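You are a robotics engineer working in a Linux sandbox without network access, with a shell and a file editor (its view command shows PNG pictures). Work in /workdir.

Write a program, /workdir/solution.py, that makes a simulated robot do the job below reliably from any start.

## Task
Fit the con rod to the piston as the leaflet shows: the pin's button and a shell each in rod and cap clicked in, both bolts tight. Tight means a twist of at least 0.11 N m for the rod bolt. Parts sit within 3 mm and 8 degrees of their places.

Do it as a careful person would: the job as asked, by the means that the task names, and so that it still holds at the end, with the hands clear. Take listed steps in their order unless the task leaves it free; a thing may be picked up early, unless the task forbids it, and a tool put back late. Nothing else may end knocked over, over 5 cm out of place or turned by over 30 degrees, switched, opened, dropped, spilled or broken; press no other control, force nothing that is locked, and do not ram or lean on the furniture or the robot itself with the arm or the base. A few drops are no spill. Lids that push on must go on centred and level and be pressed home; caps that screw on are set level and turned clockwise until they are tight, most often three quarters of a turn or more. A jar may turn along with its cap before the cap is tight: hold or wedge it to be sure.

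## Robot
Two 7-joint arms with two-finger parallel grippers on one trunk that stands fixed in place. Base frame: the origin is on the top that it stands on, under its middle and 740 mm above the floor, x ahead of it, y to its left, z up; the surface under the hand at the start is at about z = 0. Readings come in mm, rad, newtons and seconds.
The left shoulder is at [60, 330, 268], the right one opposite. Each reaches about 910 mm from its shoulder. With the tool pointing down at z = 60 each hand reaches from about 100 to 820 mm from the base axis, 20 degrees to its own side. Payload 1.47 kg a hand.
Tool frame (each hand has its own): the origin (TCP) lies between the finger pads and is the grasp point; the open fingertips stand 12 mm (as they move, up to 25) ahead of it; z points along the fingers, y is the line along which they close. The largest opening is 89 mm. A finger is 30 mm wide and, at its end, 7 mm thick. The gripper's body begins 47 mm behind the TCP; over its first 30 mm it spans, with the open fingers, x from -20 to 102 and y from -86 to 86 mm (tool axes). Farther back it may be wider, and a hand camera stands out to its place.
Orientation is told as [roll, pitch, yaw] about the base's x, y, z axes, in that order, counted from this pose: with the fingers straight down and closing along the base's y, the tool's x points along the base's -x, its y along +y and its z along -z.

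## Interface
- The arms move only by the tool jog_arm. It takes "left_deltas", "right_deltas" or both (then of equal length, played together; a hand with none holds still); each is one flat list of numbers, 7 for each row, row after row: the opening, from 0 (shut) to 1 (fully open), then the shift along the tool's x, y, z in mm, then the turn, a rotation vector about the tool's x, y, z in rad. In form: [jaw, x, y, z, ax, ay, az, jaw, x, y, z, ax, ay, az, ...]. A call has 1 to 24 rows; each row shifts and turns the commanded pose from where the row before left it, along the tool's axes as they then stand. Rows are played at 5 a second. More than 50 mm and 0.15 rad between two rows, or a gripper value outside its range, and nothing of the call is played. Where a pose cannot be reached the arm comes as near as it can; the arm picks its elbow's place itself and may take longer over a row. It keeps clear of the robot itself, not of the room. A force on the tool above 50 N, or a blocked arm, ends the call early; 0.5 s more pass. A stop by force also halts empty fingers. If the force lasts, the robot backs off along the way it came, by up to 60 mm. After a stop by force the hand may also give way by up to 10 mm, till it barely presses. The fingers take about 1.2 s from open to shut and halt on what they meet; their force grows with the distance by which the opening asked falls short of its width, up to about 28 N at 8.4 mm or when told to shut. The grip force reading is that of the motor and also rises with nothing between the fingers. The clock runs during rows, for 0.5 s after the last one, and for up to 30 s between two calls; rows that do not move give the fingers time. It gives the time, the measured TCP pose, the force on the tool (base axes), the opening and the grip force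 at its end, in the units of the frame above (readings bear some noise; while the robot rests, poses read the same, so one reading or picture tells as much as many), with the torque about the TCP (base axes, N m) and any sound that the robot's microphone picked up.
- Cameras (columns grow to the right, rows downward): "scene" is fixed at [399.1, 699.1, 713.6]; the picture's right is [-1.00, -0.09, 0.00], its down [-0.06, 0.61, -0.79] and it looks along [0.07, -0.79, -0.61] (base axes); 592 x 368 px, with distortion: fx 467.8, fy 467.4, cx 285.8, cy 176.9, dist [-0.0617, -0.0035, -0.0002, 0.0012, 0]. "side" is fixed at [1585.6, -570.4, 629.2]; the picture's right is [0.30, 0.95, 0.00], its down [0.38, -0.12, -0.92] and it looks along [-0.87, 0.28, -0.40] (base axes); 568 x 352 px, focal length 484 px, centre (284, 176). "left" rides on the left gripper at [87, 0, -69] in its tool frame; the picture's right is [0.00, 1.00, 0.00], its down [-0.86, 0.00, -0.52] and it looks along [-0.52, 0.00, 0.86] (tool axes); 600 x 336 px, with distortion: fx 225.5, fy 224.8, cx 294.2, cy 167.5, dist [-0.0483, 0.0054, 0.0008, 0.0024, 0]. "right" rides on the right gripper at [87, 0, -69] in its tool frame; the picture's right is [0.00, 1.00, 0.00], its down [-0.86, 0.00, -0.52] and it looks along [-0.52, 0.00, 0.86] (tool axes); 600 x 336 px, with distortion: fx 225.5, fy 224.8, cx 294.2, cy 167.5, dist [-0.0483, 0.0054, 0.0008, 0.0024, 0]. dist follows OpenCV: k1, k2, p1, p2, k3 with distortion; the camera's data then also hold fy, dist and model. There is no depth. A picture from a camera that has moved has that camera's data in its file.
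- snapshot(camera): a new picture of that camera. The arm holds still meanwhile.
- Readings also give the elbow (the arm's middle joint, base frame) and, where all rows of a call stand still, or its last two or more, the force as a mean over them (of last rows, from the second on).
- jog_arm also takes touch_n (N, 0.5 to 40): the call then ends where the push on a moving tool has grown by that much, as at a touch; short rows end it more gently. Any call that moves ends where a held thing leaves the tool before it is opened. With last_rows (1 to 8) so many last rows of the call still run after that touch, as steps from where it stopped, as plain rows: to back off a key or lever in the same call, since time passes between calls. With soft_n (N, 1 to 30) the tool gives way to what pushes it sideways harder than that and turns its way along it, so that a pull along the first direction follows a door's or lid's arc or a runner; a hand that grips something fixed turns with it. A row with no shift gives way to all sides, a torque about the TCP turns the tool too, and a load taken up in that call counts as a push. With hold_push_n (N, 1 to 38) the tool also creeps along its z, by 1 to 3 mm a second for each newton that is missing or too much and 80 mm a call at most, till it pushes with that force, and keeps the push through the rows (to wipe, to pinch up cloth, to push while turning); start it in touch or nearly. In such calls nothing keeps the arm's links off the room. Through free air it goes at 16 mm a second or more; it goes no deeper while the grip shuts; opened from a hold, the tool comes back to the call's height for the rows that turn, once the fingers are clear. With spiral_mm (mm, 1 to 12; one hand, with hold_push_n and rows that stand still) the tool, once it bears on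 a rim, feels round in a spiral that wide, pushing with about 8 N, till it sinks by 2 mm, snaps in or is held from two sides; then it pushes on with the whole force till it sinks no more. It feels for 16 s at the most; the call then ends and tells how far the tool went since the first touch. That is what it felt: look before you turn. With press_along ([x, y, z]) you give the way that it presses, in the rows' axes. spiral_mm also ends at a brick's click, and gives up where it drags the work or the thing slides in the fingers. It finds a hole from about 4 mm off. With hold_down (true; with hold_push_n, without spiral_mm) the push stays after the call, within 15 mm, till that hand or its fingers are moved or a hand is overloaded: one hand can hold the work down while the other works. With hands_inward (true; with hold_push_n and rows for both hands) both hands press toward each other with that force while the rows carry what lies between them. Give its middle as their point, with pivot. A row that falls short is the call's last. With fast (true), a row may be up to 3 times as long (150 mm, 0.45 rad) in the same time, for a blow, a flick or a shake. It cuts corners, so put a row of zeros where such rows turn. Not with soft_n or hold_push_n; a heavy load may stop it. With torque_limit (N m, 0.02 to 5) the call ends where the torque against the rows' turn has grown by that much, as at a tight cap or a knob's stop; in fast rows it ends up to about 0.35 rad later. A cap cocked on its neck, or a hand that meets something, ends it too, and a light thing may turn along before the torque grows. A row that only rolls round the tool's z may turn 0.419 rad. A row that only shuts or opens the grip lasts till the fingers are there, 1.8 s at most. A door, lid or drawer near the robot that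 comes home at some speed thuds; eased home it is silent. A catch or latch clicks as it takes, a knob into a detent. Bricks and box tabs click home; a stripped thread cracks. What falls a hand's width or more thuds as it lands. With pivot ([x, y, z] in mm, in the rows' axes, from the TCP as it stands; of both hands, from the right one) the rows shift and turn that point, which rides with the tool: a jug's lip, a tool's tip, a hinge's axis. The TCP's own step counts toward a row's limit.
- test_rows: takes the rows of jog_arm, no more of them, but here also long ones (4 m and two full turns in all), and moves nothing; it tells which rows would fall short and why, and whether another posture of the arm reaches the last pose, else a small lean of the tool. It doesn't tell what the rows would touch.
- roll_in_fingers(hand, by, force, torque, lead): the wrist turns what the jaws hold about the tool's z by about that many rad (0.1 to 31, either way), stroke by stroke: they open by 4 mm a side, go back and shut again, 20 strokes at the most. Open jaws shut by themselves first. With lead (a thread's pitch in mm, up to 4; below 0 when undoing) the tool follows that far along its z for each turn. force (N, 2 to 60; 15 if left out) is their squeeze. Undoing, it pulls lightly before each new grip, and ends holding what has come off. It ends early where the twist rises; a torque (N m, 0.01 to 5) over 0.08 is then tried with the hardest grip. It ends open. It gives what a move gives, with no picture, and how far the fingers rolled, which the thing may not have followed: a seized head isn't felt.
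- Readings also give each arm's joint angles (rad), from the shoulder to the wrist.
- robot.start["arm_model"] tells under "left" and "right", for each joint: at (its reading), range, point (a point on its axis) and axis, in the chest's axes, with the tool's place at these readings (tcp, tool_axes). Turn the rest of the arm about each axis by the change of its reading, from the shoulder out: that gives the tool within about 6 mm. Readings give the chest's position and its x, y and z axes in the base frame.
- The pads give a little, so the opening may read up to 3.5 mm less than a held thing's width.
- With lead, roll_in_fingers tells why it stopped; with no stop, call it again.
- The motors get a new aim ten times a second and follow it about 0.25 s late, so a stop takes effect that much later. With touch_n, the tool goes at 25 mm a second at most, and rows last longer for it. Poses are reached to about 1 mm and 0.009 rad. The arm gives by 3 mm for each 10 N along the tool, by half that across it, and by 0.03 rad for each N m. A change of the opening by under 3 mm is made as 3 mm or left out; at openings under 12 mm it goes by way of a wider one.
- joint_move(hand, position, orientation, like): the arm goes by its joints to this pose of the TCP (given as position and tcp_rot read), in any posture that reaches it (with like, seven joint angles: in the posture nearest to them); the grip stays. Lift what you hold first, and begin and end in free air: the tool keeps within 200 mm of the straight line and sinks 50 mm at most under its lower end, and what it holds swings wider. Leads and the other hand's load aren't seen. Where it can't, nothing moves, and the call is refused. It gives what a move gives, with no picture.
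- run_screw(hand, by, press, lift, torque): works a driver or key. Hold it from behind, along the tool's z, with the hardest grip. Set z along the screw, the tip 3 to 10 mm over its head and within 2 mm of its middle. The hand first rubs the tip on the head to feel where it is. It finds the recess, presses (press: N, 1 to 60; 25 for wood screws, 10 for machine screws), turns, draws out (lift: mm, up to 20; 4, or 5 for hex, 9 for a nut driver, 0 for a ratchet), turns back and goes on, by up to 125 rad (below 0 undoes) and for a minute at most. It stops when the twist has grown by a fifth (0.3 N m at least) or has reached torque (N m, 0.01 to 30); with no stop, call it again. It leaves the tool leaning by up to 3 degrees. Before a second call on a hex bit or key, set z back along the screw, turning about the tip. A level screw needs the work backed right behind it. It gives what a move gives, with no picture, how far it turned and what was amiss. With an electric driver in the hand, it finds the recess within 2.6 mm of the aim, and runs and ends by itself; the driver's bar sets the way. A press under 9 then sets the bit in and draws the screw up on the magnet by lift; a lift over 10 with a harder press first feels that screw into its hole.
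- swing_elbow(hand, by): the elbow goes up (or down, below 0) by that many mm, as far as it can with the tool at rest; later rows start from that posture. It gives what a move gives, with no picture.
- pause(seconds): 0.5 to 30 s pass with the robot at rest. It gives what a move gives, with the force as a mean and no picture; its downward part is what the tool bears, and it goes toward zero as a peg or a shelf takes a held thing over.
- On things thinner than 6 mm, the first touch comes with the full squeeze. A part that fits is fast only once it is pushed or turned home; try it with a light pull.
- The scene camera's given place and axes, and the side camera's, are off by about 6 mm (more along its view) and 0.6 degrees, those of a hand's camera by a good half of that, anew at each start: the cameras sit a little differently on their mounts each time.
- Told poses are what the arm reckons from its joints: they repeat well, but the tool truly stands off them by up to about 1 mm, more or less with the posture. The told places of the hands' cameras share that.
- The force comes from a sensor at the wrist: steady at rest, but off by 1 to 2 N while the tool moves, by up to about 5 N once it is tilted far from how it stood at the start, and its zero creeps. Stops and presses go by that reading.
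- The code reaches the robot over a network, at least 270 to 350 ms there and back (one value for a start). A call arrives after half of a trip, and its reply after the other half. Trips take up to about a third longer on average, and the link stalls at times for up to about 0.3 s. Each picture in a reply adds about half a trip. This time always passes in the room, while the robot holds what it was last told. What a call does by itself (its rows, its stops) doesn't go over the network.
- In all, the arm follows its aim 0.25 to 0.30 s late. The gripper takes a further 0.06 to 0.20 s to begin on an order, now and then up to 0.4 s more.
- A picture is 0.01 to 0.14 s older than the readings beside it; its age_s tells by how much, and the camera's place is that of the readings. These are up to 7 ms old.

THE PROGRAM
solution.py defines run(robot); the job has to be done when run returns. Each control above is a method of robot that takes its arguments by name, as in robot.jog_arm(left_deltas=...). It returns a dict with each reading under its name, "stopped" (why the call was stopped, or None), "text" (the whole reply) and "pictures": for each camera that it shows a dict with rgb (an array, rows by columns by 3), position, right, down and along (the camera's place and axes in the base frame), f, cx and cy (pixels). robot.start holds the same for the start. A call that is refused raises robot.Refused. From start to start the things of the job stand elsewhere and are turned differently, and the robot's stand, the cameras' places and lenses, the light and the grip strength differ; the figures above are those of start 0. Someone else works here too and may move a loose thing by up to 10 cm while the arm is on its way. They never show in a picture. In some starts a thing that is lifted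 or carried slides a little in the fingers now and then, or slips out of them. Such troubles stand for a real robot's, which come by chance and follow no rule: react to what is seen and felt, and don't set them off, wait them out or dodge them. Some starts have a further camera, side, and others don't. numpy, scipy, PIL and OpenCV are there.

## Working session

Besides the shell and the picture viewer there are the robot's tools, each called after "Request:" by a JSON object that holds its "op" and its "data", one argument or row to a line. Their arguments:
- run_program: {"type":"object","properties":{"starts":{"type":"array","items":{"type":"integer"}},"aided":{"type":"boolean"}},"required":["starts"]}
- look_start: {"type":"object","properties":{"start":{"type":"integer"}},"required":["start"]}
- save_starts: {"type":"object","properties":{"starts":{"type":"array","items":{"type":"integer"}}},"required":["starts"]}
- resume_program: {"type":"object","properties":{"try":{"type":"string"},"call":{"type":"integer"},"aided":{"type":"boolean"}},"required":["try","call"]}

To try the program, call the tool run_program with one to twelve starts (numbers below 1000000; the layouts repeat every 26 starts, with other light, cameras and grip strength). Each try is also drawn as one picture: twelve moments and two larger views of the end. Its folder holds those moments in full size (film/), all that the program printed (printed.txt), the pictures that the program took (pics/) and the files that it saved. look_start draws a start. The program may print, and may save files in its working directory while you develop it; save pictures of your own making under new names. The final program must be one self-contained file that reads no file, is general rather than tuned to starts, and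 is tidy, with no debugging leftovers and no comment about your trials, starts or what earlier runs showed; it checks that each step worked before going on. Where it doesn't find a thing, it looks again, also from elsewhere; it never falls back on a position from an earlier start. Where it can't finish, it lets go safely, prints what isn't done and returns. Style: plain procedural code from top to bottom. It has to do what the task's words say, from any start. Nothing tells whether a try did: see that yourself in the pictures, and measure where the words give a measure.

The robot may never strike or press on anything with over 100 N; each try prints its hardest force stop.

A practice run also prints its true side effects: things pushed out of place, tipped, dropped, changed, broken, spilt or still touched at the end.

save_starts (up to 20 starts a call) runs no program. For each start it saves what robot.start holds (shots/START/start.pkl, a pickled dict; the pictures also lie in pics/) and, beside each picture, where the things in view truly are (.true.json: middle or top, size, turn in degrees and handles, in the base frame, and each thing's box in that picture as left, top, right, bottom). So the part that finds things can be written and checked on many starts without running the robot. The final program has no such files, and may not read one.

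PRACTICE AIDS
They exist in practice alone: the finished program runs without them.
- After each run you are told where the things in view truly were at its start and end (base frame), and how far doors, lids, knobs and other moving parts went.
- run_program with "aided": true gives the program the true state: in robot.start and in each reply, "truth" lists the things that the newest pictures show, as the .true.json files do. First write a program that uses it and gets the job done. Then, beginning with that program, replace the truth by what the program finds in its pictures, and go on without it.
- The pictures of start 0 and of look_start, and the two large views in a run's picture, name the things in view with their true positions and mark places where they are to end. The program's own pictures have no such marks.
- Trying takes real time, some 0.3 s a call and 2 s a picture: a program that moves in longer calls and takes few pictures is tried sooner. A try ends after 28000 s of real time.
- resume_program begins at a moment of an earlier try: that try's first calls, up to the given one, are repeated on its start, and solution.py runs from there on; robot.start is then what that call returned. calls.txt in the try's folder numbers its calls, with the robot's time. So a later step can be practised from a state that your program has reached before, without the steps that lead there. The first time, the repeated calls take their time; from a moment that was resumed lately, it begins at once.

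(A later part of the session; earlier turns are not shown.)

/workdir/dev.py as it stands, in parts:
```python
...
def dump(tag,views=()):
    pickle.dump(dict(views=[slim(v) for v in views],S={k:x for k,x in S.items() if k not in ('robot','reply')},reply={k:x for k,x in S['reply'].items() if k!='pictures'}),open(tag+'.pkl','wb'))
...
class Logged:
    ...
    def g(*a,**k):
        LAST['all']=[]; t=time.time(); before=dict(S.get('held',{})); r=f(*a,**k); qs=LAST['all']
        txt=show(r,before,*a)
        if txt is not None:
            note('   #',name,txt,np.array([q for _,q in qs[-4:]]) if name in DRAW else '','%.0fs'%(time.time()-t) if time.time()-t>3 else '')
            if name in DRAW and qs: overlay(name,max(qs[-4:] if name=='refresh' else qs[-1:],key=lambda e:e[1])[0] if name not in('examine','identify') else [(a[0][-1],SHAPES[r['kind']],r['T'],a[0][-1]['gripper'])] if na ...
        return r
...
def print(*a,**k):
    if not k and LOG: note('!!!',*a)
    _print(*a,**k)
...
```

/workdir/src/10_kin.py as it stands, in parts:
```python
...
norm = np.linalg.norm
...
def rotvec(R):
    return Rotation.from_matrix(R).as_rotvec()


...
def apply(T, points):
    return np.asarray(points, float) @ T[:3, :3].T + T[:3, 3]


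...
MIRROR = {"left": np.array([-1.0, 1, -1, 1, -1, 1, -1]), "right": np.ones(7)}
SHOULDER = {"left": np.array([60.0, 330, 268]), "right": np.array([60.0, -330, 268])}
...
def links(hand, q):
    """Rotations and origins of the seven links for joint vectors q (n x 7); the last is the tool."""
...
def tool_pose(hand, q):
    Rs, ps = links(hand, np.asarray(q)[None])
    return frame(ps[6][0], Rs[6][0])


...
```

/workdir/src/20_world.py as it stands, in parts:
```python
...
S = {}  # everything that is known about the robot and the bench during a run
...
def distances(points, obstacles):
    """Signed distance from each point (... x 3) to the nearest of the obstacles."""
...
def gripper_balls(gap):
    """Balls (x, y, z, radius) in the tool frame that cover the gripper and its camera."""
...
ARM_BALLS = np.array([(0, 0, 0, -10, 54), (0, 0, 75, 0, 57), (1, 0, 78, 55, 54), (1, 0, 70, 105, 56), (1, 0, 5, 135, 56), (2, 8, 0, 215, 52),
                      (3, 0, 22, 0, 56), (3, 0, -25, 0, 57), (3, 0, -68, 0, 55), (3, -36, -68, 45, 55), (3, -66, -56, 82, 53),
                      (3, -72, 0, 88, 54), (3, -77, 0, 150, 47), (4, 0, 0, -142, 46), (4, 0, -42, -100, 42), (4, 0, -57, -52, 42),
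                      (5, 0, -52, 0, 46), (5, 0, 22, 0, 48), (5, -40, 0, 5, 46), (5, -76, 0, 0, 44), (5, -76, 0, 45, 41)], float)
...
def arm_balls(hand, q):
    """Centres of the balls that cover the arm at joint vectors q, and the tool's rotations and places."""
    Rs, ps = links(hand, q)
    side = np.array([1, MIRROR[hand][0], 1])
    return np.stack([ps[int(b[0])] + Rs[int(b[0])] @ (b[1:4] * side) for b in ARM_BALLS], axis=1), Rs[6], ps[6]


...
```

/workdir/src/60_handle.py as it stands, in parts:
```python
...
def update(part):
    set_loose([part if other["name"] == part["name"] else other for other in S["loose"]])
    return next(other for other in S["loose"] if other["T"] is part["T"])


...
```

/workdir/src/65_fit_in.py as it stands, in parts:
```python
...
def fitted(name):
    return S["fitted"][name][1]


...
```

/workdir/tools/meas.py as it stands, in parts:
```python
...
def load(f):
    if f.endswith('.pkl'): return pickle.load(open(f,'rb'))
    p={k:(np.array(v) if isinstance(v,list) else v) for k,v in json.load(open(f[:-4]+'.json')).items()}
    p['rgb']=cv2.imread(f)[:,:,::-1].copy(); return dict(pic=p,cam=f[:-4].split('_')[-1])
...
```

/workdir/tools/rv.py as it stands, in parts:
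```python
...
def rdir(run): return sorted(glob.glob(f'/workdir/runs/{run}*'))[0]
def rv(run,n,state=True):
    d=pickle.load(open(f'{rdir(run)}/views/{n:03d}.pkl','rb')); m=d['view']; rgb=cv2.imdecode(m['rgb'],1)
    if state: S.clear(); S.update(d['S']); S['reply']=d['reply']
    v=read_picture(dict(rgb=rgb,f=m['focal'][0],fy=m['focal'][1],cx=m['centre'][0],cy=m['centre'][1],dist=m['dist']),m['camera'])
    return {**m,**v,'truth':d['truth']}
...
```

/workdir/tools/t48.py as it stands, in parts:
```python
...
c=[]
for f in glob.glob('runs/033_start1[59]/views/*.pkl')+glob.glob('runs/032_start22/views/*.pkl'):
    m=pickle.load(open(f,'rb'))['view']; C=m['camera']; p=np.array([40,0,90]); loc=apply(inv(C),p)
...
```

```bash
cd /workdir; cat tools/t52.py | head -40; cat tools/rv.py; cat tools/dry.py | head -120; cat tools/dryall.sh
```

```text
exec(open('tools/rv.py').read())
def rooms_at(T,gap):
    b=gripper_balls(gap); c=apply(T,b[:,:3]); o={}
    for n,s in S['obstacles'].items():
        d=distances(c,s)-b[:,3]; o[n]=(round(float(d.min()),1),b[d.argmin()].round().tolist())
    return sorted(o.items(),key=lambda e:e[1][0])[:3]
# A
v=rv('037_start11',160) if os.path.exists(rdir('037_start11')+'/views/160.pkl') else None
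print(sorted(os.listdir(rdir('037_start11')+'/views'))[30:45])
d=pickle.load(open(rdir('037_start11')+'/step3.pkl','rb')); S.clear(); S.update(d['S']); S['reply']=d['reply']
print(fitted('leaflet')[:3,3],np.degrees(rotvec(fitted('leaflet')[:3,:3])))
for l in open(rdir('037_start11')+'/jm.txt'):
    w=l.split()
    if int(w[0]) in(142,148,158):
        q=np.array(w[9:16],float); T=tool_pose('right',q); print(w[0],T[:3,3].round(),T[:3,:3].round(2).tolist())
        for z in (66,54): print('  ',z,rooms_at(moved(T,(z-T[2,3])*EZ),23.8))
# B
d=pickle.load(open(rdir('037_start15')+'/step0.pkl','rb')); S.clear(); S.update(d['S']); S['reply']=d['reply']
print('leaflet' in S['fitted'] and (fitted('leaflet')[:3,3],np.degrees(rotvec(fitted('leaflet')[:3,:3]))))
for l in open(rdir('037_start15')+'/jm.txt'):
    w=l.split()
    if int(w[0]) in(83,84,85,86):
        q=np.array(w[9:16],float)*MIRROR['left']; c=arm_balls('left',q[None])[0][0]; print(w[0],w[2:9],w[9:])
        o={n:distances(c,s)-ARM_BALLS[:,4] for n,s in S['obstacles'].items() if n!='left pedestal'}; o['floor']=c[:,2]-ARM_BALLS[:,4]
        print('   ',sorted([(round(float(x.min())),n,int(x.argmin())) for n,x in o.items()])[:3],c[[5,10,12]].round().tolist())
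import pickle,json,sys,os,glob,time
exec(open('/workdir/tools/lib.py').read().replace('[1-5]*','[1-7]*'))
def rdir(run): return sorted(glob.glob(f'/workdir/runs/{run}*'))[0]
def rv(run,n,state=True):
    d=pickle.load(open(f'{rdir(run)}/views/{n:03d}.pkl','rb')); m=d['view']; rgb=cv2.imdecode(m['rgb'],1)
    if state: S.clear(); S.update(d['S']); S['reply']=d['reply']
    v=read_picture(dict(rgb=rgb,f=m['focal'][0],fy=m['focal'][1],cx=m['centre'][0],cy=m['centre'][1],dist=m['dist']),m['camera'])
    return {**m,**v,'truth':d['truth']}
def old(run,name,gap):
    r=rdir(run); d=pickle.load(open(r+'/end.pkl','rb')); S.update(d['S']); S['reply']=d['reply']
    p=json.load(open(f'{r}/pics/{name}.json')); p['rgb']=cv2.imread(f'{r}/pics/{name}.png')[:,:,::-1]; h=name.split('_')[1]
    tool=told_camera(p)@inv(S['told mount'][h]); v=read_picture(p,tool@S['mount'][h])
    v.update(hand=h,tool=tool,gap=gap,gripper=placed(tool,finger_prisms(gap)+knuckle_prisms(gap)),arms=np.zeros((0,4))); return v
# dry.py RUN [seed] [drop chance]: the whole job with a kinematic stand-in for the robot and perfect perception
exec(open('/workdir/tools/rv.py').read())
import traceback
class Fake:
    class Refused(Exception): pass
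    def __init__(s,reply):
        s.q={h:np.array(reply[h+'_joint angles'])*MIRROR[h] for h in HANDS}; s.gap={h:reply[h+'_finger_gap'] for h in HANDS}; s.n=0; s.width=None; s.low=[]; s.drop=0
    def reply(s,stopped=None,extra=''):
        r=dict(stopped=stopped,text=extra); s.n+=1
        for h in HANDS:
            T=tool_pose(h,s.q[h]); r.update({h+'_position':T[:3,3].tolist(),h+'_tcp_rot':euler(T),h+'_joint angles':(s.q[h]*MIRROR[h]).tolist(),h+'_finger_gap':s.gap[h],h+'_contact_force':[0,0,0]})
        return r
    def pause(s,**k): return s.reply()
    def joint_move(s,hand,position,orientation,like):
        s.q[hand]=np.array(like)*MIRROR[hand]
        if hand in S['held'] and len(S['held'])==1 and RNG.uniform()<s.drop and S.get('may drop'):
            S['may drop']=False; s.gap[hand]=0; kind=S['held'][hand]['kind']; WORLD.append(scatter(kind,np.array(position),60)); out('DROP',kind,WORLD[-1]['rest'],apply(inv(S['F']),centre(WORLD[-1])).round())
        return s.reply()
    def roll_in_fingers(s,**k): return s.reply('the twist rose to the torque')
    def jog_arm(s,left_deltas=None,right_deltas=None,**k):
        h='left' if left_deltas else 'right'; rows=np.reshape(left_deltas or right_deltas,(-1,7)); T=tool_pose(h,s.q[h])
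        for r in rows:
            if r[0]==0:
                if s.gap[h]>0 and h not in S['held']: s.gap[h]=s.width or 0
            else: s.gap[h]=r[0]*89
            N=T@frame(r[1:4],rot(r[4:]))
            if FLOOR and k.get('touch_n') and (N[:3,3]-FLOOR[0])@FLOOR[1]<0:
                N=moved(N,-((N[:3,3]-FLOOR[0])@FLOOR[1])*FLOOR[1]); s.q[h]=follow(h,s.q[h][None],N)[0][0]; return s.reply('touch','heard: snap')
            T=N; q,ok=follow(h,s.q[h][None],T)
            if not ok[0] or joint_room(q[0])<0 or allowed_room(T[None],gripper_balls(s.gap[h]))[0]<-4: out('JOG SHORT',h,ok,joint_room(q[0]).round(2),T[:3,3].round()); return s.reply()
            s.q[h]=q[0]
        return s.reply(None,'heard: snap')
FLOOR=[]; WORLD=[]
def out(*a): print(' ',*a,flush=True)
def scatter(kind,spot,spread):
    for k in range(1000):
        rests=[i for i,(T,_,_) in enumerate(RESTS[kind]) if apply(T,POINTS[kind])[:,2].min()<3]
        p=lying(kind,RNG.choice(rests),spot+RNG.normal(size=3)*spread,RNG.uniform(0,7)); pts=apply(p['T'],POINTS[kind][:200])
        if distances(pts,obstacles()).min()>2 and apply(inv(S['F']),pts)[:,1].min()>-250: return p
def look(hand): return dict(tool=pose(hand),hand=hand)
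def examine(hand): return look(hand)
def review(views,near=None,radius=0):
    if WORLD: set_loose(S['loose']+WORLD[:]); WORLD.clear()
read_bench=lambda v:v
identify=judge=lambda views,part:part
refresh=lambda v:np.eye(4)
fit=lambda views,m,T,*a,**k:(T,1.0)
def wrap(name,before,after=None):
    f=globals()[name]
    def g(*a,**k):
        before(*a,**k)
        try: return f(*a,**k)
        finally:
            if after: after()
    globals()[name]=g
def setw(w): S['robot'].width=w
def num(hold): return [i for k in HOLDS for i,h in enumerate(HOLDS[k]) if np.allclose(h['part'],hold.get('meant',hold['part'])) and h['fits']==hold['fits'] and h['cost']==hold['cost']][:1]
wrap('take',lambda p,o:(setw(o['hold']['width']),V and out('take',p['kind'],o['hand'],num(o['hold']),round(o['cost'],1))),lambda:setw(None))
wrap('hand_over',lambda g,hold,r:(setw(hold['width']),out('handover',S['held'][g]['kind'],num(hold))),lambda:setw(None))
wrap('turn_round',lambda:(setw(24),out('turn')),lambda:setw(None)); wrap('lay_aside',lambda p:out('lay aside',p['kind']))
wrap('put_down',lambda h,*a:out('put down',S['held'][h]['kind']))
def _drag(p): out('drag',p['kind'],p['rest'],apply(inv(S['F']),centre(p)).round()); DRAG[:]=[p]
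DRAG=[]
wrap('drag_clear',_drag,lambda:WORLD.append(scatter(DRAG[0]['kind'],centre(DRAG[0]),70)))
_settle=settle
def settle(hand,T,point=(0,0,0)):
    fr=sys._getframe(1); L=fr.f_locals
    if fr.f_code.co_name=='press': FLOOR[:]=[L['end'][:3,3],L['there'][:3,2]]; V and out('press',L['kind'],hand,round(L['option']['cost'],1),T[:3,2].round(1))
    if fr.f_code.co_name=='lead_in': FLOOR[:]=[L['tool_at'](L['way'][-1])[:3,3],L['there'][:3,2]]; V and out('place',L['kind'],hand,T[:3,2].round(1))
wrap('press',lambda *a:0,lambda:FLOOR.clear()); wrap('lead_in',lambda *a:0,lambda:FLOOR.clear())
TIMES=[]
_jp=joint_path
def joint_path(*a):
    t=time.time(); r=_jp(*a); TIMES.append((time.time()-t,r is not None)); return r
def dry(run,seed=0,drop=0,first=0,last=99,verbose=False):
    global RNG,V; RNG=np.random.default_rng(seed); V=verbose; t=time.time(); TIMES.clear(); WORLD.clear()
    d=pickle.load(open(f'{rdir(run)}/step0.pkl','rb')); S.clear(); S.update(d['S']); S['robot']=Fake(d['reply']); S['reply']=S['robot'].reply(); S['robot'].drop=drop
    S['failures']=0; S['aim']={h:pose(h) for h in HANDS}; S['obstacles'].update(ROBOT); set_fixture(S['F']); 'leaflet' in S['fitted'] and set_leaflet(fitted('leaflet')); choose_parking()
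    for k in set(S['to fit']):
        for _ in range(S['to fit'].count(k)-sum(p['kind']==k for p in S['loose'])): set_loose(S['loose']+[scatter(k,np.array([350,0,0]),120)])
    set_loose(S['loose']); print('==',run,seed,S['F'][:2,3].round(),flush=True)
    try:
        for step in STEPS[:last]:
            S['may drop']=True; do_step(*step)
        clear_hands(); print('  OK',end='')
    except (Trouble,Hopeless) as e: print('  FAILED',step[0],e,end=''); pickle.dump({k:v for k,v in S.items() if k!='robot'},open(f'/tmp/fail_{run}.pkl','wb'))
    print(' %.0fs calls %d paths %d failed %d in %.0fs'%(time.time()-t,S['robot'].n,len(TIMES),sum(not ok for _,ok in TIMES),sum(a for a,_ in TIMES)),flush=True)
if __name__=='__main__' and len(sys.argv)>1:
    for run in sys.argv[1].split(','): dry(run,int(os.environ.get('SEED',0)),float(os.environ.get('DROP',0)),last=int(os.environ.get('LAST',99)),verbose=bool(os.environ.get('V')))
# dryall.sh: dry runs of all saved layouts on two cores (env SEED, DROP)
export OMP_NUM_THREADS=1; cd /workdir
python3 tools/dry.py ${A:-037_start11,037_start15,037_start19,037_start21,037_start23,033_start18,037_start13,032_start22,032_start24} > /tmp/a.txt 2>&1 &
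python3 tools/dry.py ${B:-031_start10,031_start12,031_start5,031_start7,031_start8,032_start14,032_start16,032_start17,032_start20} > /tmp/b.txt 2>&1; wait
cat /tmp/a.txt /tmp/b.txt | sed 's/; trying again//; s/ lay where no hand could take it/ untakeable/' | awk '/^==/{printf "\n%s:",$2;next}{gsub(/^ +/,"");printf " %s;",$0}' | cut -c1-${W:-330}
```

```bash
cd /workdir; cat > tools/t60.py <<'E'
exec(open('tools/rv.py').read())
rows=[]
for f in sorted(glob.glob('runs/03[3-9]*/jm.txt')):
    prev={}
    for l in open(f):
        w=l.split(); h=w[1]; a=np.array(w[2:9],float)*MIRROR[h]; b=np.array(w[9:16],float)*MIRROR[h]
        c=arm_balls(h,np.array([a,b]))[0]; d=norm(c[0]-c[1],axis=1).max()
        T=tool_pose(h,a); Rs,ps=links(h,a[None])
        rows.append((f.split('/')[1],int(w[0]),h,d,np.abs(a-b).max(),a,b,T[:3,3]-SHOULDER[h],ps[4][0]-SHOULDER[h],w[16:],norm(T[:3,3]-tool_pose(h,b)[:3,3])))
d=np.array([r[3] for r in rows]); print(len(d),np.percentile(d,[50,90,99,99.9]).round(),(d>30).sum(),(d>50).sum())
np.set_printoptions(precision=2,suppress=True,linewidth=200)
for r in rows:
    if r[3]>45: print(r[0],r[1],r[2][0],round(r[3]),r[5],(r[6]-r[5]),r[7].round(),r[8].round(),r[9],round(r[10]))
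pickle.dump(rows,open('/tmp/jmrows.pkl','wb'))
E
python3 tools/t60.py | cut -c1-230 | head -60
```

```text
6212 [  4.  13.  40. 156.] 120 40
033_start15 62 l 170 [-2.23 -1.08  0.45  2.81  1.84 -1.16  0.8 ] [ 2.82  2.32 -3.02 -0.04  0.18  0.29 -0.16] [-221.  -51.  216.] [  18. -146.  188.] ['38.0', '54.0'] 0
033_start18 236 r 119 [ 0.5   1.01 -1.83  1.87 -1.6   0.19  1.1 ] [ 0.1  -0.44  0.22  0.02 -0.24  0.4  -0.11] [ 375. -515.  220.] [ 334. -260.  229.] ['92.0', '95.0'] 2
033_start18 251 r 86 [ 1.27  0.12 -2.13  1.24 -1.65 -0.71  1.91] [-0.27 -0.34  0.86 -0.16 -1.04  0.26  0.58] [ 501. -168.  512.] [ 246. -211.  497.] ['62.0', '57.0'] 0
033_start19 53 l 103 [-0.26 -0.79  0.33  2.38  1.73  0.7   1.54] [ 0.52  0.07 -0.28 -0.01 -0.15 -0.33 -0.04] [424. 159. 284.] [183.  66. 302.] ['95.0', '94.0'] 1
033_start19 300 l 163 [-1.16 -0.3  -2.6   0.61 -0.09 -0.7   1.47] [ 0.09 -0.59  2.34  0.48 -0.32  0.26 -2.18] [-183.  264.  799.] [-221.  268.  544.] ['63.0', '74.0'] 1
033_start19 332 l 94 [-0.79 -0.96  0.79  1.87 -0.16  1.91  0.63] [ 0.33  0.24 -0.04 -0.01 -0.18  0.08  0.28] [226.  52. 223.] [163. 243. 385.] ['60.0', '56.0'] 2
033_start19 355 l 63 [ 0.04  1.04 -2.    1.74  1.03  0.85  0.23] [ 0.12 -0.21  0.09  0.03 -0.31 -0.17  0.16] [ 126. -598.  227.] [ 198. -361.  300.] ['94.0', '95.0'] 2
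033_start23 26 l 112 [-0.86 -1.13 -0.37  1.98 -0.34  1.97  1.05] [-0.43  0.14  0.05  0.02  0.19 -0.09 -0.32] [ -84. -181.  213.] [-141.  -58.  433.] ['47.0', '47.0'] 1
033_start23 32 l 140 [-1.29 -1.01  0.94  1.86 -0.45  1.77 -1.31] [ 0.41  0.43  0.02 -0.06 -0.31  0.28  0.35] [250. -59. 280.] [283. 188. 347.] ['67.0', '53.0'] 0
033_start23 72 l 97 [-0.47  0.1   1.07  2.1  -0.12  1.85 -1.67] [ 0.2  -0.32 -0.21  0.1   0.16 -0.13  0.08] [229. 126. -51.] [335. 212. 168.] ['63.0', '69.0'] 29
034_start5 111 l 51 [-1.25 -0.83  0.82  2.34 -1.34  0.46 -0.2 ] [ 0.18  0.13 -0.07 -0.01 -0.12  0.16  0.04] [ 443. -185.  238.] [271.   7. 252.] ['95.0', '95.0'] 1
035_start5 78 r 79 [ 0.35  1.08  2.02  1.32 -1.48  1.27 -2.13] [-0.11 -0.29 -0.31  0.02  0.42 -0.28 -0.08] [186. 656. 247.] [191. 421. 353.] ['85.0', '92.0'] 0
037_start13 33 r 62 [0.24 0.72 0.   0.2  0.22 1.25 0.78] [ 0.01 -0.21 -0.    0.38  0.01 -0.17 -0.04] [669. 216. 384.] [444. 111. 455.] ['69.0', '72.0'] 1
037_start21 258 r 193 [ 1.63 -1.11  0.35  1.85 -1.31  1.83  1.94] [-2.44  1.99 -3.1  -0.   -0.5   0.58  0.01] [ 98.  23. 500.] [-133.  -85.  460.] ['51.0', '22.0'] 1
038_start13 33 r 55 [ 0.26  0.72 -0.02  0.2   0.23  1.25  0.78] [ 0.01 -0.19 -0.    0.34  0.   -0.14 -0.03] [669. 223. 380.] [444. 118. 453.] ['69.0', '71.0'] 1
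038_start13 78 l 69 [-1.31 -0.78  1.12  1.74 -0.7   1.19 -1.89] [ 0.16  0.24  0.06 -0.03 -0.27  0.19  0.14] [454. -43. 341.] [327. 182. 347.] ['70.0', '66.0'] 1
038_start13 213 l 72 [-1.98 -1.13  1.38  1.39 -0.11  1.74  0.89] [ 0.01  0.27  0.27 -0.02 -0.28  0.07  0.21] [453. -64. 184.] [481. 184. 249.] ['54.0', '52.0'] 0
038_start13 335 r 347 [ 2.47  1.12 -2.7   2.27 -0.31  1.27  1.72] [-1.53 -1.97  2.58 -0.12 -0.81  0.83  0.74] [254. -85. 257.] [115. 109. 355.] ['32.0', '-56.0'] 0
038_start13 450 r 54 [ 2.13 -0.73 -1.49  1.61  0.69  1.3   0.52] [ 0.    0.2  -0.17 -0.02  0.22  0.14 -0.11] [428. 288. 259.] [449.  32. 287.] ['61.0', '64.0'] 1
038_start13 466 r 45 [ 0.3  -0.01 -0.78  2.27  1.62  1.41  0.68] [-0.59  0.    0.58  0.    0.    0.   -0.  ] [514.  -5.  73.] [ 323. -167.  135.] ['65.0', '65.0'] 1
038_start2 54 l 73 [ 1.23 -0.77 -0.94  1.9   0.67  1.94  2.59] [-0.26  0.22  0.05 -0.03  0.13  0.17 -0.17] [214. 115. 271.] [ 304. -115.  348.] ['46.0', '38.0'] 1
038_start2 124 l 107 [-1.75 -0.95  1.22  1.78 -0.52  0.96  1.99] [ 0.14  0.39  0.18 -0.05 -0.47  0.27  0.25] [ 496. -149.  291.] [403.  92. 286.] ['73.0', '69.0'] 1
038_start2 258 l 140 [-1.6  -0.83  0.94  2.09 -0.62  0.66 -2.41] [ 0.57  0.39 -0.24 -0.06 -0.56  0.38  0.31] [ 415. -258.  278.] [313. -22. 296.] ['74.0', '72.0'] 0
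038_start2 467 r 47 [-0.57 -0.73  1.06  1.6  -1.26  1.42 -0.3 ] [ 0.13  0.16  0.06 -0.01 -0.18  0.17  0.03] [297. 204. 507.] [108. 342. 398.] ['59.0', '60.0'] 1
038_start21 49 l 79 [-0.04 -1.03  0.72  1.99  0.15  1.62  0.99] [ 0.27  0.18 -0.04  0.   -0.2  -0.01  0.22] [159. 255. 194.] [-29. 263. 371.] ['59.0', '59.0'] 1
038_start21 172 l 73 [-2.74 -1.11  1.35  1.58 -0.04  1.64  1.56] [ 0.04  0.27  0.19 -0.01 -0.25  0.04  0.21] [ 224. -382.  150.] [ 420. -240.  240.] ['58.0', '57.0'] 0
038_start21 176 l 50 [-2.41 -0.59  1.55  1.68 -0.85  1.62  1.67] [-0.04  0.19  0.19 -0.02 -0.17  0.14  0.09] [ 242. -379.  242.] [ 402. -179.  279.] ['59.0', '54.0'] 1
038_start21 369 r 72 [-0.12 -0.98  0.87  2.23 -0.7   0.93  2.5 ] [ 0.21  0.19 -0.06 -0.03 -0.23  0.17  0.15] [303. 256. 270.] [ 46. 279. 279.] ['66.0', '71.0'] 1
038_start21 428 r 110 [ 0.06 -1.03  0.74  2.4  -0.77  1.43 -2.71] [ 0.37  0.24 -0.16 -0.04 -0.21  0.27  0.19] [251.  92. 224.] [ 37. 233. 262.] ['65.0', '56.0'] 1
038_start21 479 r 175 [ 2.8  -1.1  -0.93  1.48  0.64  1.55  0.75] [-0.38  0.65 -0.47 -0.07  0.74  0.55 -0.29] [102. 282. 460.] [339. 209. 389.] ['61.0', '38.0'] 1
038_start7 176 l 79 [ 1.23 -0.84 -0.66  1.99  0.44  1.53  2.86] [-0.34  0.16  0.11 -0.02  0.21  0.14 -0.2 ] [230. 188. 269.] [242. -43. 385.] ['62.0', '57.0'] 2
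038_start7 255 r 130 [-0.97 -0.78  0.88  1.76 -0.16  1.23 -0.2 ] [ 0.59  0.36 -0.18 -0.04 -0.52  0.19  0.35] [424.  50. 306.] [237. 202. 399.] ['56.0', '65.0'] 0
038_start7 472 r 53 [-1.26 -0.93  1.3   1.71 -0.37  1.69  0.95] [ 0.05  0.19  0.1  -0.02 -0.16  0.08  0.14] [374.  61. 207.] [312. 302. 278.] ['45.0', '53.0'] 1
038_start7 480 r 72 [ 1.45  1.2  -1.65  1.58 -0.34  1.89  1.3 ] [-0.01 -0.27  0.22 -0.02 -0.2   0.11  0.2 ] [388.  25. 152.] [433. 279. 161.] ['49.0', '44.0'] 1
038_start7 487 r 57 [-1.31 -0.79  1.34  1.63 -0.43  1.93  1.56] [ 0.04  0.21  0.13 -0.03 -0.14  0.1   0.15] [337.  39. 216.] [328. 278. 311.] ['47.0', '42.0'] 1
039_start119 48 l 50 [-0.04 -1.03  0.8   1.67  1.04  1.52  2.27] [ 0.15  0.14  0.06  0.01 -0.18 -0.14  0.08] [-61. 490. 264.] [-133.  292.  413.] ['73.0', '77.0'] 0
039_start119 49 l 53 [ 0.39 -1.01  1.02  1.42  1.5   0.92  2.29] [ 0.12  0.18  0.16  0.01 -0.28 -0.2   0.05] [-482.  430.  385.] [-358.  204.  390.] ['83.0', '84.0'] 2
039_start119 83 l 64 [-2.56 -1.07  0.52  1.85  2.11  2.19  2.11] [ 0.24  0.13  0.03 -0.02 -0.23 -0.2  -0.08] [ 421. -155.  381.] [ 170. -128.  437.] ['50.0', '58.0'] 1
039_start120 27 r 85 [-0.38  0.72  0.75  0.2   0.06  1.32  0.89] [-0.12 -0.21 -0.23  0.39  0.36 -0.16 -0.1 ] [665. -46. 418.] [ 428. -139.  463.] ['78.0', '80.0'] 1
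039_start122 139 r 53 [ 0.84  0.77 -0.54  1.35 -0.23  1.47  1.37] [-0.13 -0.06  0.11  0.1  -0.05 -0.03  0.38] [ 544.  142. -118.] [498. 275.  98.] ['74.0', '75.0'] 49
039_start126 150 l 161 [-1.33 -0.93 -0.96  1.4   1.54 -0.24 -1.14] [-0.5   0.58 -0.29  0.1   0.39  0.6   0.34] [-604.   96.  464.] [-352.  134.  427.] ['69.0', '82.0'] 1
039_start126 167 l 83 [-1.91 -1.08 -0.67  1.96 -1.97 -0.77  0.86] [-0.29  0.19 -0.02  0.03  0.29 -0.27 -0.12] [-172.  -91.  497.] [-212.  138.  386.] ['49.0', '37.0'] 1
039_start128 75 r 49 [ 0.14  0.74  0.01  1.27  0.03  1.85 -1.41] [-0.05 -0.1  -0.02  0.16  0.04 -0.23 -0.23] [ 469.   78. -132.] [574.  83. 104.] ['63.0', '71.0'] 35
039_start128 442 r 246 [ 1.88 -1.13 -0.1   2.01  0.47  2.17  2.13] [-1.04  0.09  0.07 -0.12  0.07  0.46 -0.86] [-100.   27.  243.] [ 49. -17. 449.] ['51.0', '-33.0'] 1
```

```bash
cd /workdir; cat > tools/t61.py <<'E'
exec(open('tools/rv.py').read())
np.set_printoptions(precision=2,suppress=True,linewidth=200)
rows=pickle.load(open('/tmp/jmrows.pkl','rb'))
X=[];prev={}
for r in rows:
    run,n,h,d,dq,a,b=r[:7]; p=prev.get((run,h)); prev[run,h]=(n,b)
    if r[10]>5: continue
    Rs,ps=links(h,a[None]); Rb,pb=links(h,b[None]); m=np.array([1,MIRROR[h][0],1])
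    e=(ps[3][0]-SHOULDER[h])*m; de=(pb[3][0]-ps[3][0])*m
    back=(p[1]-a) if p and p[0]==n-1 else np.full(7,np.nan)
    X.append((d,e,de,a,b-a,back,(ps[4][0]-SHOULDER[h])*m))
d=np.array([x[0] for x in X]); e=np.array([x[1] for x in X]); de=np.array([x[2] for x in X]); a=np.array([x[3] for x in X]); dq=np.array([x[4] for x in X]); back=np.array([x[5] for x in X]); w=np.array([x[6] for x in X])
def table(name,f,edges):
    print(name,' '.join('[%.2g] %d/%d m%.0f'%(lo,((f>=lo)&(f<hi)&(d>40)).sum(),((f>=lo)&(f<hi)).sum(),np.median(d[(f>=lo)&(f<hi)]) if ((f>=lo)&(f<hi)).any() else 0) for lo,hi in zip(edges,edges[1:])))
table('elbow z',e[:,2],[0,100,120,140,160,180,200,220,240,260,300])
table('elbow x',e[:,0],np.arange(-300,301,75)); table('elbow y',e[:,1],np.arange(-300,301,75))
for i in range(7): table('q%d'%(i+1),a[:,i],np.arange(-3.2,3.3,.8))
ok=~np.isnan(back[:,0])&(d>25)
print('toward prev',np.mean(np.sum(dq[ok]*back[ok],axis=1)>0),ok.sum(),'up',np.mean(de[d>25,2]>0))
ok=~np.isnan(back[:,0]); table('step',np.nan_to_num(np.abs(back).max(axis=1),nan=-1),[-2,0,.2,.4,.6,.8,1.2,3])
big=d>40
print(np.c_[d,e,de,w][big].round().astype(int)[:45])
E
python3 tools/t61.py | cut -c1-230
```

```text
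elbow z [0] 1/26 m4 [1e+02] 1/14 m5 [1.2e+02] 2/35 m6 [1.4e+02] 1/68 m4 [1.6e+02] 12/252 m5 [1.8e+02] 41/461 m5 [2e+02] 4/510 m5 [2.2e+02] 7/662 m4 [2.4e+02] 2/863 m4 [2.6e+02] 4/3313 m3
elbow x [-3e+02] 33/185 m8 [-2.2e+02] 5/482 m4 [-1.5e+02] 4/851 m3 [-75] 9/1428 m3 [0] 6/1447 m4 [75] 4/1025 m3 [1.5e+02] 7/698 m3 [2.2e+02] 7/88 m4
elbow y [-3e+02] 5/61 m11 [-2.2e+02] 10/368 m6 [-1.5e+02] 4/715 m5 [-75] 38/1559 m3 [0] 8/1996 m3 [75] 3/1032 m4 [1.5e+02] 5/423 m6 [2.2e+02] 2/50 m7
q1 [-3.2] 3/80 m8 [-2.4] 5/285 m6 [-1.6] 10/1003 m5 [-0.8] 17/1839 m3 [-8.9e-16] 30/1858 m3 [0.8] 5/759 m4 [1.6] 3/294 m7 [2.4] 2/86 m12
q2 [-3.2] 0/0 m0 [-2.4] 0/0 m0 [-1.6] 53/984 m6 [-0.8] 11/2952 m3 [-8.9e-16] 4/2033 m3 [0.8] 7/235 m5 [1.6] 0/0 m0 [2.4] 0/0 m0
q3 [-3.2] 2/62 m11 [-2.4] 5/297 m7 [-1.6] 5/686 m5 [-0.8] 16/1790 m3 [-8.9e-16] 31/2350 m3 [0.8] 14/829 m5 [1.6] 1/160 m7 [2.4] 1/30 m7
q4 [-3.2] 0/0 m0 [-2.4] 0/0 m0 [-1.6] 0/0 m0 [-0.8] 0/0 m0 [-8.9e-16] 4/110 m6 [0.8] 8/955 m3 [1.6] 61/3585 m4 [2.4] 2/1554 m4
q5 [-3.2] 0/111 m6 [-2.4] 3/280 m5 [-1.6] 5/518 m4 [-0.8] 25/2131 m3 [-8.9e-16] 31/2248 m3 [0.8] 6/541 m5 [1.6] 4/278 m5 [2.4] 1/97 m5
q6 [-3.2] 0/0 m0 [-2.4] 0/0 m0 [-1.6] 1/275 m5 [-0.8] 5/389 m5 [-8.9e-16] 5/657 m4 [0.8] 19/2431 m3 [1.6] 45/2414 m3 [2.4] 0/38 m4
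q7 [-3.2] 2/479 m3 [-2.4] 10/795 m4 [-1.6] 2/831 m4 [-0.8] 7/976 m4 [-8.9e-16] 8/962 m4 [0.8] 12/866 m3 [1.6] 31/842 m4 [2.4] 3/453 m3
toward prev 0.6338028169014085 142 up 0.9620253164556962
step [-2] 7/1418 m3 [0] 0/177 m3 [0.2] 11/1024 m3 [0.4] 24/1758 m4 [0.6] 24/945 m4 [0.8] 8/700 m4 [1.2] 1/182 m3
[[  40 -188  -78  217   14   30   20  126 -232  253]
 [  41 -235  -19  182   14   32   17  -59 -213  417]
 [  40 -235  -19  182   13   32   17  -59 -213  417]
 [ 170  162 -174  179   71   51  -40   18  146  188]
 [  40 -235  -19  182   14   32   17  -59 -213  417]
 [  40 -235  -19  182   14   32   17  -59 -213  417]
 [  41 -235  -19  182   15   32   18  -59 -213  417]
 [  40 -235  -19  182   14   32   17  -59 -213  417]
 [  40 -235  -19  182   14   32   17  -59 -213  417]
 [  41 -235  -19  182   14   32   17  -59 -213  417]
 [ 119  236   71  167  -77  -25   80  334 -260  229]
 [  86   44   -7  294  -29  -62   -5  246 -211  497]
 [  41 -235  -19  182   14   32   17  -59 -213  417]
 [ 103 -163  -60  242   15   98   13  183  -66  302]
 [  40 -235  -19  182   14   31   18  -59 -213  417]
 [ 163  -76 -108  267  -28  -58  -42 -221 -268  544]
 [  94 -128 -182  198   -4   76   47  163 -243  385]
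 [  63  244   39  166  -34  -22   44  198  361  300]
 [  40 -235  -19  182   14   32   17  -59 -213  417]
 [  40 -235  -19  182   14   31   17  -59 -213  417]
 [ 112 -173 -173  170   98  -32   32 -141   58  433]
 [ 140  -23 -235  182  -30  103   80  283 -188  347]
 [  41 -235  -19  182   13   32   17  -59 -213  417]
 [  51  -25 -194  224  -21   38   25  271   -7  252]
 [  79  216  129  159  -33  -31   54  191  421  353]
 [  62  226   56  186  -43   -9   44  444  111  455]
 [  41 -235  -19  182   14   32   18  -59 -213  417]
 [  42 -235  -19  182   15   33   18  -59 -213  417]
 [  40 -235  -19  182   14   31   17  -59 -213  417]
 [  41 -235  -19  182   13   32   16  -59 -213  417]
 [ 193   -3 -242  174  122   87   51 -133  -85  460]
 [  41 -235  -19  182   13   33   16  -59 -213  417]
 [  40 -235  -19  182   13   32   16  -59 -213  417]
 [  55  226   59  185  -37   -8   40  444  118  453]
 [  69   -2 -195  225   -7   54   37  327 -182  347]
 [  72  151 -219  134  -16   32   55  481 -184  249]
 [ 347 -177  169  169   75 -321   64  115  109  355]
 [  54  147 -135  221  -22   35   30  449   32  287]
 [  45   44  -25  293    0    2    0  323 -167  135]
 [  73  -20  185  233  -16  -58   35  304  115  348]
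 [ 107   90 -215  185  -32   70   68  403  -92  286]
 [ 140   47 -195  220  -65  102   62  313   22  296]
 [  41 -235  -19  182   13   33   16  -59 -213  417]
 [  47 -124  134  236   18  -32   24  108  342  398]
 [  79 -230  -43  184   35   55   40  -29 -263  371]]
```

```bash
cd /workdir; grep -E "^681 " runs/037_start23/log.txt | cut -c100-900; tail -12 runs/037_start23/jm.txt | cut -c1-150; grep -h -E -A2 "roll_" runs/039_*/log.txt | grep -E "roll_|touc" | cut -c1-60,95-170 | head -24; cat > /tmp/t.py <<'E'
exec(open('tools/rv.py').read())
np.set_printoptions(precision=2,suppress=True,linewidth=200)
for run,step,h,qs in (('039_start128',10,'right',[[0.84,-1.038,-0.03,1.89,0.545,2.628,1.272]]),):
    d=pickle.load(open(rdir(run)+f'/step{step}.pkl','rb')); S.clear(); S.update(d['S']); S['reply']=d['reply']
    for q in qs:
        c=arm_balls(h,np.array([q])*MIRROR[h])[0][0]
        o={n:distances(c,s)-ARM_BALLS[:,4] for n,s in S['obstacles'].items() if n!=h+' pedestal'}
        print(sorted([(round(float(x.min())),n,int(x.argmin())) for n,x in o.items()])[:3],c[[6,10,12,16]].round().tolist(),S['F'][:3,3],S['parking'][h][0])
E
python3 /tmp/t.py
```

```text
the arm was blocked upper arm on something outside; the commanded pose is now the measured one [left hand out of reach approached as far as the arm can: row 4 row 4: joint 2 7 at its end 1 is at the shoulder; short by 1.0 mm and 0.052 rad the left upper arm leant on something up to 53 N head pan tilt: [0.995 1.019]] 
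635 left 0.06 -1.118 0.03 2.457 0.014 1.805 -0.465 0.075 -1.119 0.023 2.457 0.009 1.805 -0.456 52.0 52.0
643 left -0.262 -1.083 -0.019 2.433 -0.03 1.79 -0.296 -0.264 -1.082 -0.019 2.433 -0.028 1.791 -0.297 52.0 52.0
660 left 0.897 -1.171 -0.462 2.13 -0.061 1.919 -2.555 0.913 -1.176 -0.463 2.128 -0.068 1.922 -2.541 47.0 47.0
661 left 0.542 -0.742 -0.497 1.764 0.418 1.652 -2.804 0.569 -0.749 -0.501 1.761 0.398 1.646 -2.787 58.0 58.0
662 left 0.119 -0.927 -0.251 2.131 0.201 1.702 -2.354 0.066 -0.918 -0.232 2.129 0.227 1.71 -2.389 56.0 56.0
663 left -0.304 -1.111 -0.006 2.497 -0.016 1.753 -1.904 -0.276 -1.112 -0.019 2.498 -0.028 1.754 -1.883 54.0 54.0
672 left -0.11 -1.115 0.003 2.471 -0.007 1.783 -1.172 -0.115 -1.117 0.007 2.471 -0.003 1.78 -1.176 53.0 53.0
673 left 0.052 -1.113 0.028 2.441 0.015 1.813 -0.465 0.065 -1.112 0.028 2.442 0.01 1.812 -0.452 52.0 52.0
686 left 0.714 -1.28 -0.218 2.53 -0.236 1.871 -1.995 0.714 -1.276 -0.218 2.529 -0.236 1.871 -1.998 49.0 49.0
687 left 0.229 -1.14 -0.049 2.501 -0.053 1.783 -1.904 0.22 -1.133 -0.044 2.499 -0.051 1.784 -1.906 53.0 53.0
693 left -0.158 -1.105 -0.311 2.213 -0.32 1.952 -2.066 -0.129 -1.114 -0.318 2.21 -0.326 1.962 -2.044 46.0 45.0
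694 left -0.562 -1.059 -0.566 1.92 -0.581 2.123 -2.242 -0.63 -1.025 -0.567 1.925 -0.553 2.089 -2.293 38.0 39.0
543 roll_ r by: 20 forc: 15 torq: 0.16 lead: 1.25 [476.1 -27 [fingers rolled: 19.024 strokes: 7] 
545 jog_a r r: 24 touc: 5 [477.5 -279.0 260.1] f [-0.6 0.4 -ch approached as far as the arm can: row 13 row 13: joint 7 at its end 1 is 
547 roll_ r by: 20 forc: 15 torq: 0.16 lead: 1.25 [476.4 -27 [fingers rolled: 15.359 strokes: 6] 
549 jog_a r r: 16 touc: 5 [476.8 -276.8 256.7] f [-0.4 0.4 0h approached as far as the arm can: row 4 row 4: joint 7 at its end 1 is at 
550 roll_ r by: 20 forc: 15 torq: 0.16 lead: 1.25 [476.1 -27 the twist at the wrist rose to the torque asked for [fingers rolled: 3.735 
571 roll_ r by: 20 forc: 15 torq: 0.16 lead: 1.25 [427.7 -22 [fingers rolled: 19.897 strokes: 7] 
573 jog_a r r: 18 touc: 5 [428.5 -229.1 258.5] f [-0.7 0.6 0h approached as far as the arm can: row 6 row 6: joint 2 7 at its end 1 is a
574 roll_ r by: 20 forc: 15 torq: 0.16 lead: 1.25 [427.7 -22 [fingers rolled: 15.359 strokes: 6] 
576 jog_a r r: 16 touc: 5 [428.0 -229.3 254.3] f [-0.6 0.6 0h approached as far as the arm can: row 4 row 4: joint 2 7 at its end 1 is a
577 roll_ r by: 20 forc: 15 torq: 0.16 lead: 1.25 [428.2 -224 the twist at the wrist rose to the torque asked for [fingers rolled: 1.937
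421 roll_ r by: 20 forc: 15 torq: 0.16 lead: 1.25 [476.2 -27.0 [fingers rolled: 19.024 strokes: 7] 
423 jog_a r r: 24 touc: 5 [474.7 -278.4 259.5] f [-0.9 0.1 -ch approached as far as the arm can: row 13 row 13: joint 7 at its end 1 is 
425 roll_ r by: 20 forc: 15 torq: 0.16 lead: 1.25 [476.3 -274 [fingers rolled: 15.359 strokes: 6] 
427 jog_a r r: 16 touc: 5 [476.0 -277.7 254.6] f [-0.5 0.2 -ch approached as far as the arm can: row 4 row 4: joint 7 at its end 1 is at
428 roll_ r by: 20 forc: 15 torq: 0.16 lead: 1.25 [476.8 -270 the twist at the wrist rose to the torque asked for [fingers rolled: 4.189
449 roll_ r by: 20 forc: 15 torq: 0.16 lead: 1.25 [427.6 -220 [fingers rolled: 20.001 strokes: 7] 
451 jog_a r r: 17 touc: 5 [427.4 -229.8 260.0] f [-0.2 0.4 -ch approached as far as the arm can: row 5 row 5: joint 2 7 at its end 1 is 
452 roll_ r by: 20 forc: 15 torq: 0.16 lead: 1.25 [427.5 -228 [fingers rolled: 15.359 strokes: 6] 
454 jog_a r r: 16 touc: 5 [427.9 -229.2 256.9] f [-0.4 0.4 -ch approached as far as the arm can: row 4 row 4: joint 2 7 at its end 1 is 
455 roll_ r by: 20 forc: 15 torq: 0.16 lead: 1.25 [428.7 -220 the twist at the wrist rose to the torque asked for [fingers rolled: 1.972
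524 roll_ l by: 20 forc: 15 torq: 0.16 lead: 1.25 [160.5 33.fingers rolled: 17.628 strokes: 7] 
526 jog_a l l: 17 touc: 5 [160.5 33.0 260.3] f [0.6 -0.8 0.3
527 roll_ l by: 20 forc: 15 torq: 0.16 lead: 1.25 [160.7 34.fingers rolled: 17.628 strokes: 7] 
529 jog_a l l: 17 touc: 5 [160.6 33.9 257.6] f [0.7 -0.5 0.4
[(-33, 'wall', 9), (143, 'cartons', 1), (143, 'holders', 1)] [[-106.0, -484.0, 463.0], [-34.0, -526.0, 564.0], [-44.0, -456.0, 619.0], [101.0, -369.0, 724.0]] [ 381.81 -254.85    0.  ] [ 1.71 -0.78  0.45  1.97  0.33  1.89  2.67]
```

```bash
cd /workdir; cat > tools/t62.py <<'E'
exec(open('tools/rv.py').read())
np.set_printoptions(precision=1,suppress=True,linewidth=200)
run=sys.argv[1]
d=pickle.load(open(rdir(run)+'/step0.pkl','rb')); S.clear(); S.update(d['S']); S['reply']=d['reply']
L=S['obstacles']['leaflet']; print(fitted('leaflet')[:3,3],np.degrees(rotvec(fitted('leaflet')[:3,:3])),S['F'][:3,3])
prev={}
for l in open(rdir(run)+'/jm.txt'):
    w=l.split(); h=w[1]; b=np.array(w[9:16],float)*MIRROR[h]; p=prev.get(h); prev[h]=(int(w[0]),b)
    q=np.linspace(p[1],b,12) if p and p[0]==int(w[0])-1 else b[None]
    c,R,pp=arm_balls(h,q); g=gripper_balls(50); gc=pp[:,None]+g[:,:3]@np.swapaxes(R,1,2)
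    a=(distances(c,L)-ARM_BALLS[:,4]).min(); t=(distances(gc,L)-g[:,3]).min()
    if min(a,t)<25: print('jm',w[0],h,round(a),round(t),pp[-1])
last=None
for f in sorted(glob.glob(rdir(run)+'/views/*.pkl')):
    d=pickle.load(open(f,'rb')); m=d['view']; g=gripper_balls(m['gap']); t=(distances(apply(m['tool'],g[:,:3]),L)-g[:,3]).min()
    tr=[(x['centre'],x['yaw']) for x in d['truth'] or [] if 'leaflet' in x['name']]
    if t<40: print('view',f[-7:-4],m['hand'],round(t),m['tool'][:3,3])
    if tr and tr!=last: print('   truth',f[-7:-4],tr); last=tr
E
python3 tools/t62.py 039_start121 | head -40
```

```text
[ 392.7 -666.     0. ] [  0.    0.  132.4] [ 452.5 -255.6    0. ]
   truth 003 [([392.0, -663.0, 133.0], 133.0)]
   truth 064 [([394.0, -666.0, 133.0], 133.0)]
```

```bash
cd /workdir; sed -n '1,80p' runs/039_start121/log.txt | cut -c1-130 | grep -v snapshot | head -64; ls runs/039_start121/views | head -20 | tr '\n' ' '
```

```text
1 jog_a l l: 1 [318.4 -33.7 373.3] f [0.0 0.0 -0.3] g 88.9  
2 jog_a l l: 2 [318.4 -33.7 373.3] f [0.1 0.0 0.0] g 45.4  
4 jog_a l l: 2 [318.5 -33.7 373.2] f [0.1 0.0 0.0] g 14.0  
6 jog_a r r: 2 [369.6 -523.9 344.9] f [0.6 0.2 0.5] g 88.9  
7 jog_a r r: 2 [369.6 -523.6 344.6] f [0.2 0.0 0.3] g 44.6  
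9 jog_a r r: 2 [369.7 -523.6 344.5] f [0.1 0.0 0.4] g 14.0  
11 joint r [285.4 -460.1 438.4] f [0.4 0.0 0.4] g 14.0  dq 0.00
12 joint l [322.4 7.1 338.9] f [0.6 0.7 -0.5] g 14.0  dq 0.29
13 joint l [320.2 43.2 325.1] f [0.4 1.5 -1.1] g 14.0  dq 0.06
14 jog_a l l: 2 [320.3 43.0 325.8] f [0.7 0.8 -1.2] g 88.6  
16 joint l [314.1 367.6 455.2] f [0.4 0.3 -0.2] g 88.6  dq 0.02
17 joint l [61.1 589.7 439.1] f [0.0 0.0 0.0] g 88.6  dq 0.07
18 joint r [460.7 -544.3 424.5] f [0.5 0.4 0.1] g 14.0  dq 0.02
19 joint r [729.2 -389.3 325.3] f [0.3 0.3 0.4] g 14.0  dq 0.02
20 jog_a r r: 2 [730.0 -388.3 325.5] f [0.3 0.2 -0.1] g 88.9  
22 joint r [546.8 -594.2 386.3] f [0.8 0.6 0.8] g 88.9  dq 0.01
23 joint r [548.8 -592.6 325.2] f [0.3 0.2 0.5] g 88.9  dq 0.01
25 joint r [603.3 -357.9 394.2] f [-0.1 0.8 0.1] g 88.9  dq 0.07
26 joint r [519.6 -147.4 445.7] f [0.7 0.6 -0.1] g 88.9  dq 0.03
27 joint r [518.9 -147.6 325.9] f [0.6 0.7 0.7] g 88.9  dq 0.03
29 joint r [486.5 -255.7 360.8] f [0.3 0.6 0.8] g 88.9  dq 0.06
30 joint r [435.5 -326.4 376.1] f [0.6 0.9 0.2] g 88.9  dq 0.03
31 joint r [387.0 -369.2 364.7] f [0.2 0.1 -0.3] g 88.9  dq 0.01
32 joint r [348.9 -401.7 325.6] f [0.1 0.1 -0.1] g 88.9  dq 0.02
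34 joint r [347.5 -328.1 361.0] f [0.3 1.0 -0.2] g 88.9  dq 0.03
35 joint r [325.8 -263.0 393.0] f [0.4 0.7 0.0] g 88.9  dq 0.00
36 joint r [289.3 -212.2 421.3] f [0.1 0.1 0.0] g 88.9  dq 0.03
37 joint r [246.3 -177.4 446.2] f [0.5 0.2 -0.2] g 88.9  dq 0.01
38 joint r [202.8 -156.8 467.2] f [0.4 0.7 -0.1] g 88.9  dq 0.00
39 joint r [162.9 -147.2 483.0] f [0.5 0.1 0.2] g 88.9  dq 0.01
40 joint r [128.8 -144.8 496.3] f [0.4 0.3 0.1] g 88.9  dq 0.02
41 joint r [101.2 -145.7 505.7] f [1.2 0.4 -0.2] g 88.9  dq 0.03
42 joint r [100.7 -146.2 325.4] f [0.2 0.4 0.1] g 88.9  dq 0.02
  # review [rod0 36 cop0 46 bol0 44 but0 51 cap0 37 bol0 36 pin0 35 bri0 34 dow0 29 dow0 27] 93s
===== 0 the rod in the piston call 43 141s
44 joint r [245.9 -71.4 345.9] f [0.4 0.4 -0.7] g 88.9  dq 0.02
45 joint r [430.9 -77.1 317.4] f [0.0 0.5 0.3] g 88.9  dq 0.04
46 joint r [604.2 -196.0 243.2] f [0.0 0.5 0.2] g 88.9  dq 0.02
47 joint r [691.3 -421.9 140.2] f [-0.4 0.4 -0.1] g 88.9  dq 0.02
48 jog_a r r: 2 [691.9 -421.4 139.9] f [0.2 0.1 -0.1] g 36.7  
  # review [cap0 48 cop0 40 rod0 25 pin0 25 bol0 25 bol0 25 bri0 25 but0 25 dow0 25 dow0 25] 9s
  # identify rod 0 0.25 [ 694. -424.  12.] [ 0. -0. 0.] TRUE [-0.4 1.6 0.3] tilt 90/90 [0.39 0.4 0.06 0.06] 
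50 jog_a r r: 3 [692.5 -421.2 81.9] f [-0.2 0.1 0.3] g 36.7  
51 jog_a r r: 1 [692.1 -421.2 78.5] f [-0.2 0.1 -0.1] g 36.7  
  # identify rod 0 0.27 [ 694. -424.  12.] [-0.1 0.1 -0.1] TRUE [-0.3 1.6 0.4] tilt 90/90 [0.41 0.42 0.08 0.08] 3s
53 jog_a r r: 1 [692.2 -421.3 79.5] f [0.0 -0.3 0.2] g 36.7  
54 jog_a r r: 13 touc: 5 [691.9 -421.4 29.3] f [0.3 0.0 0.4] g 36.7  
55 jog_a r r: 2 [692.0 -421.4 29.5] f [0.1 0.1 0.4] g 26.3  
56 jog_a r r: 7 [691.6 -421.1 97.0] f [-0.3 0.0 -4.0] g 26.3  
  # examine rod [ 0.1 -0.1 0.1 -0. -0.1 -0. ] TRUE [ 0.9 0.9 -0.8] tilt 90/90 [0.49 0.49 0.49 0.49] 
  # take rod right [4] 6.4 34s
  # fetch right 3.5 [ 0.67 0.67 -0.31] 36s
58 joint r [652.6 -404.5 101.8] f [-0.2 -0.4 -3.6] g 26.3  dq 0.04
59 joint r [597.6 -401.9 103.5] f [-0.2 -0.4 -4.2] g 26.3  dq 0.01
60 joint r [480.0 -383.3 229.6] f [-0.3 -0.5 -4.3] g 26.3  dq 0.04
61 joint r [424.7 -362.9 230.2] f [-0.5 -0.1 -4.0] g 26.3  dq 0.01
62 joint r [375.9 -332.6 212.4] f [-0.5 -0.2 -4.2] g 26.3  dq 0.01
63 jog_a r r: 5 touc: 12 [376.0 -332.1 156.8] f [-0.3 -0.5 -4.1] g 26.3  
  # examine rod [ 0. -0.  0.1 -0. -0.3 0.1] TRUE [-1.2 -1.4 -0.1] tilt 0/0 [0.35 0.38 0.38 0.38] 
  # refresh [-0.71 1.02 -0.42] pis: [0.1 -0.1 0.0 0.0 0.0 -0.1] [135.0 45.0] [0.36 0.36] 
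65 jog_a r r: 1 [375.1 -331.3 157.3] f [-0.5 0.0 -3.5] g 26.3  
66 jog_a r r: 12 touc: 6 [438.8 -267.6 156.8] f [-0.7 0.1 -3.8] g 26.3  
67 jog_a r r: 17 touc: 6 [438.8 -268.0 111.4] f [-0.5 0.3 -3.3] g 26.3 stopped in row 17 right hand: touch 
68 jog_a r r: 2 [438.5 -268.4 111.3] f [-0.8 -0.1 0.2] g 36.7  
003.pkl 005.pkl 008.pkl 010.pkl 015.pkl 021.pkl 024.pkl 028.pkl 033.pkl 043.pkl 049.pkl 052.pkl 057.pkl 064.pkl 077.pkl 088.pkl 090.pkl 095.pkl 099.pkl 110.pkl 
```

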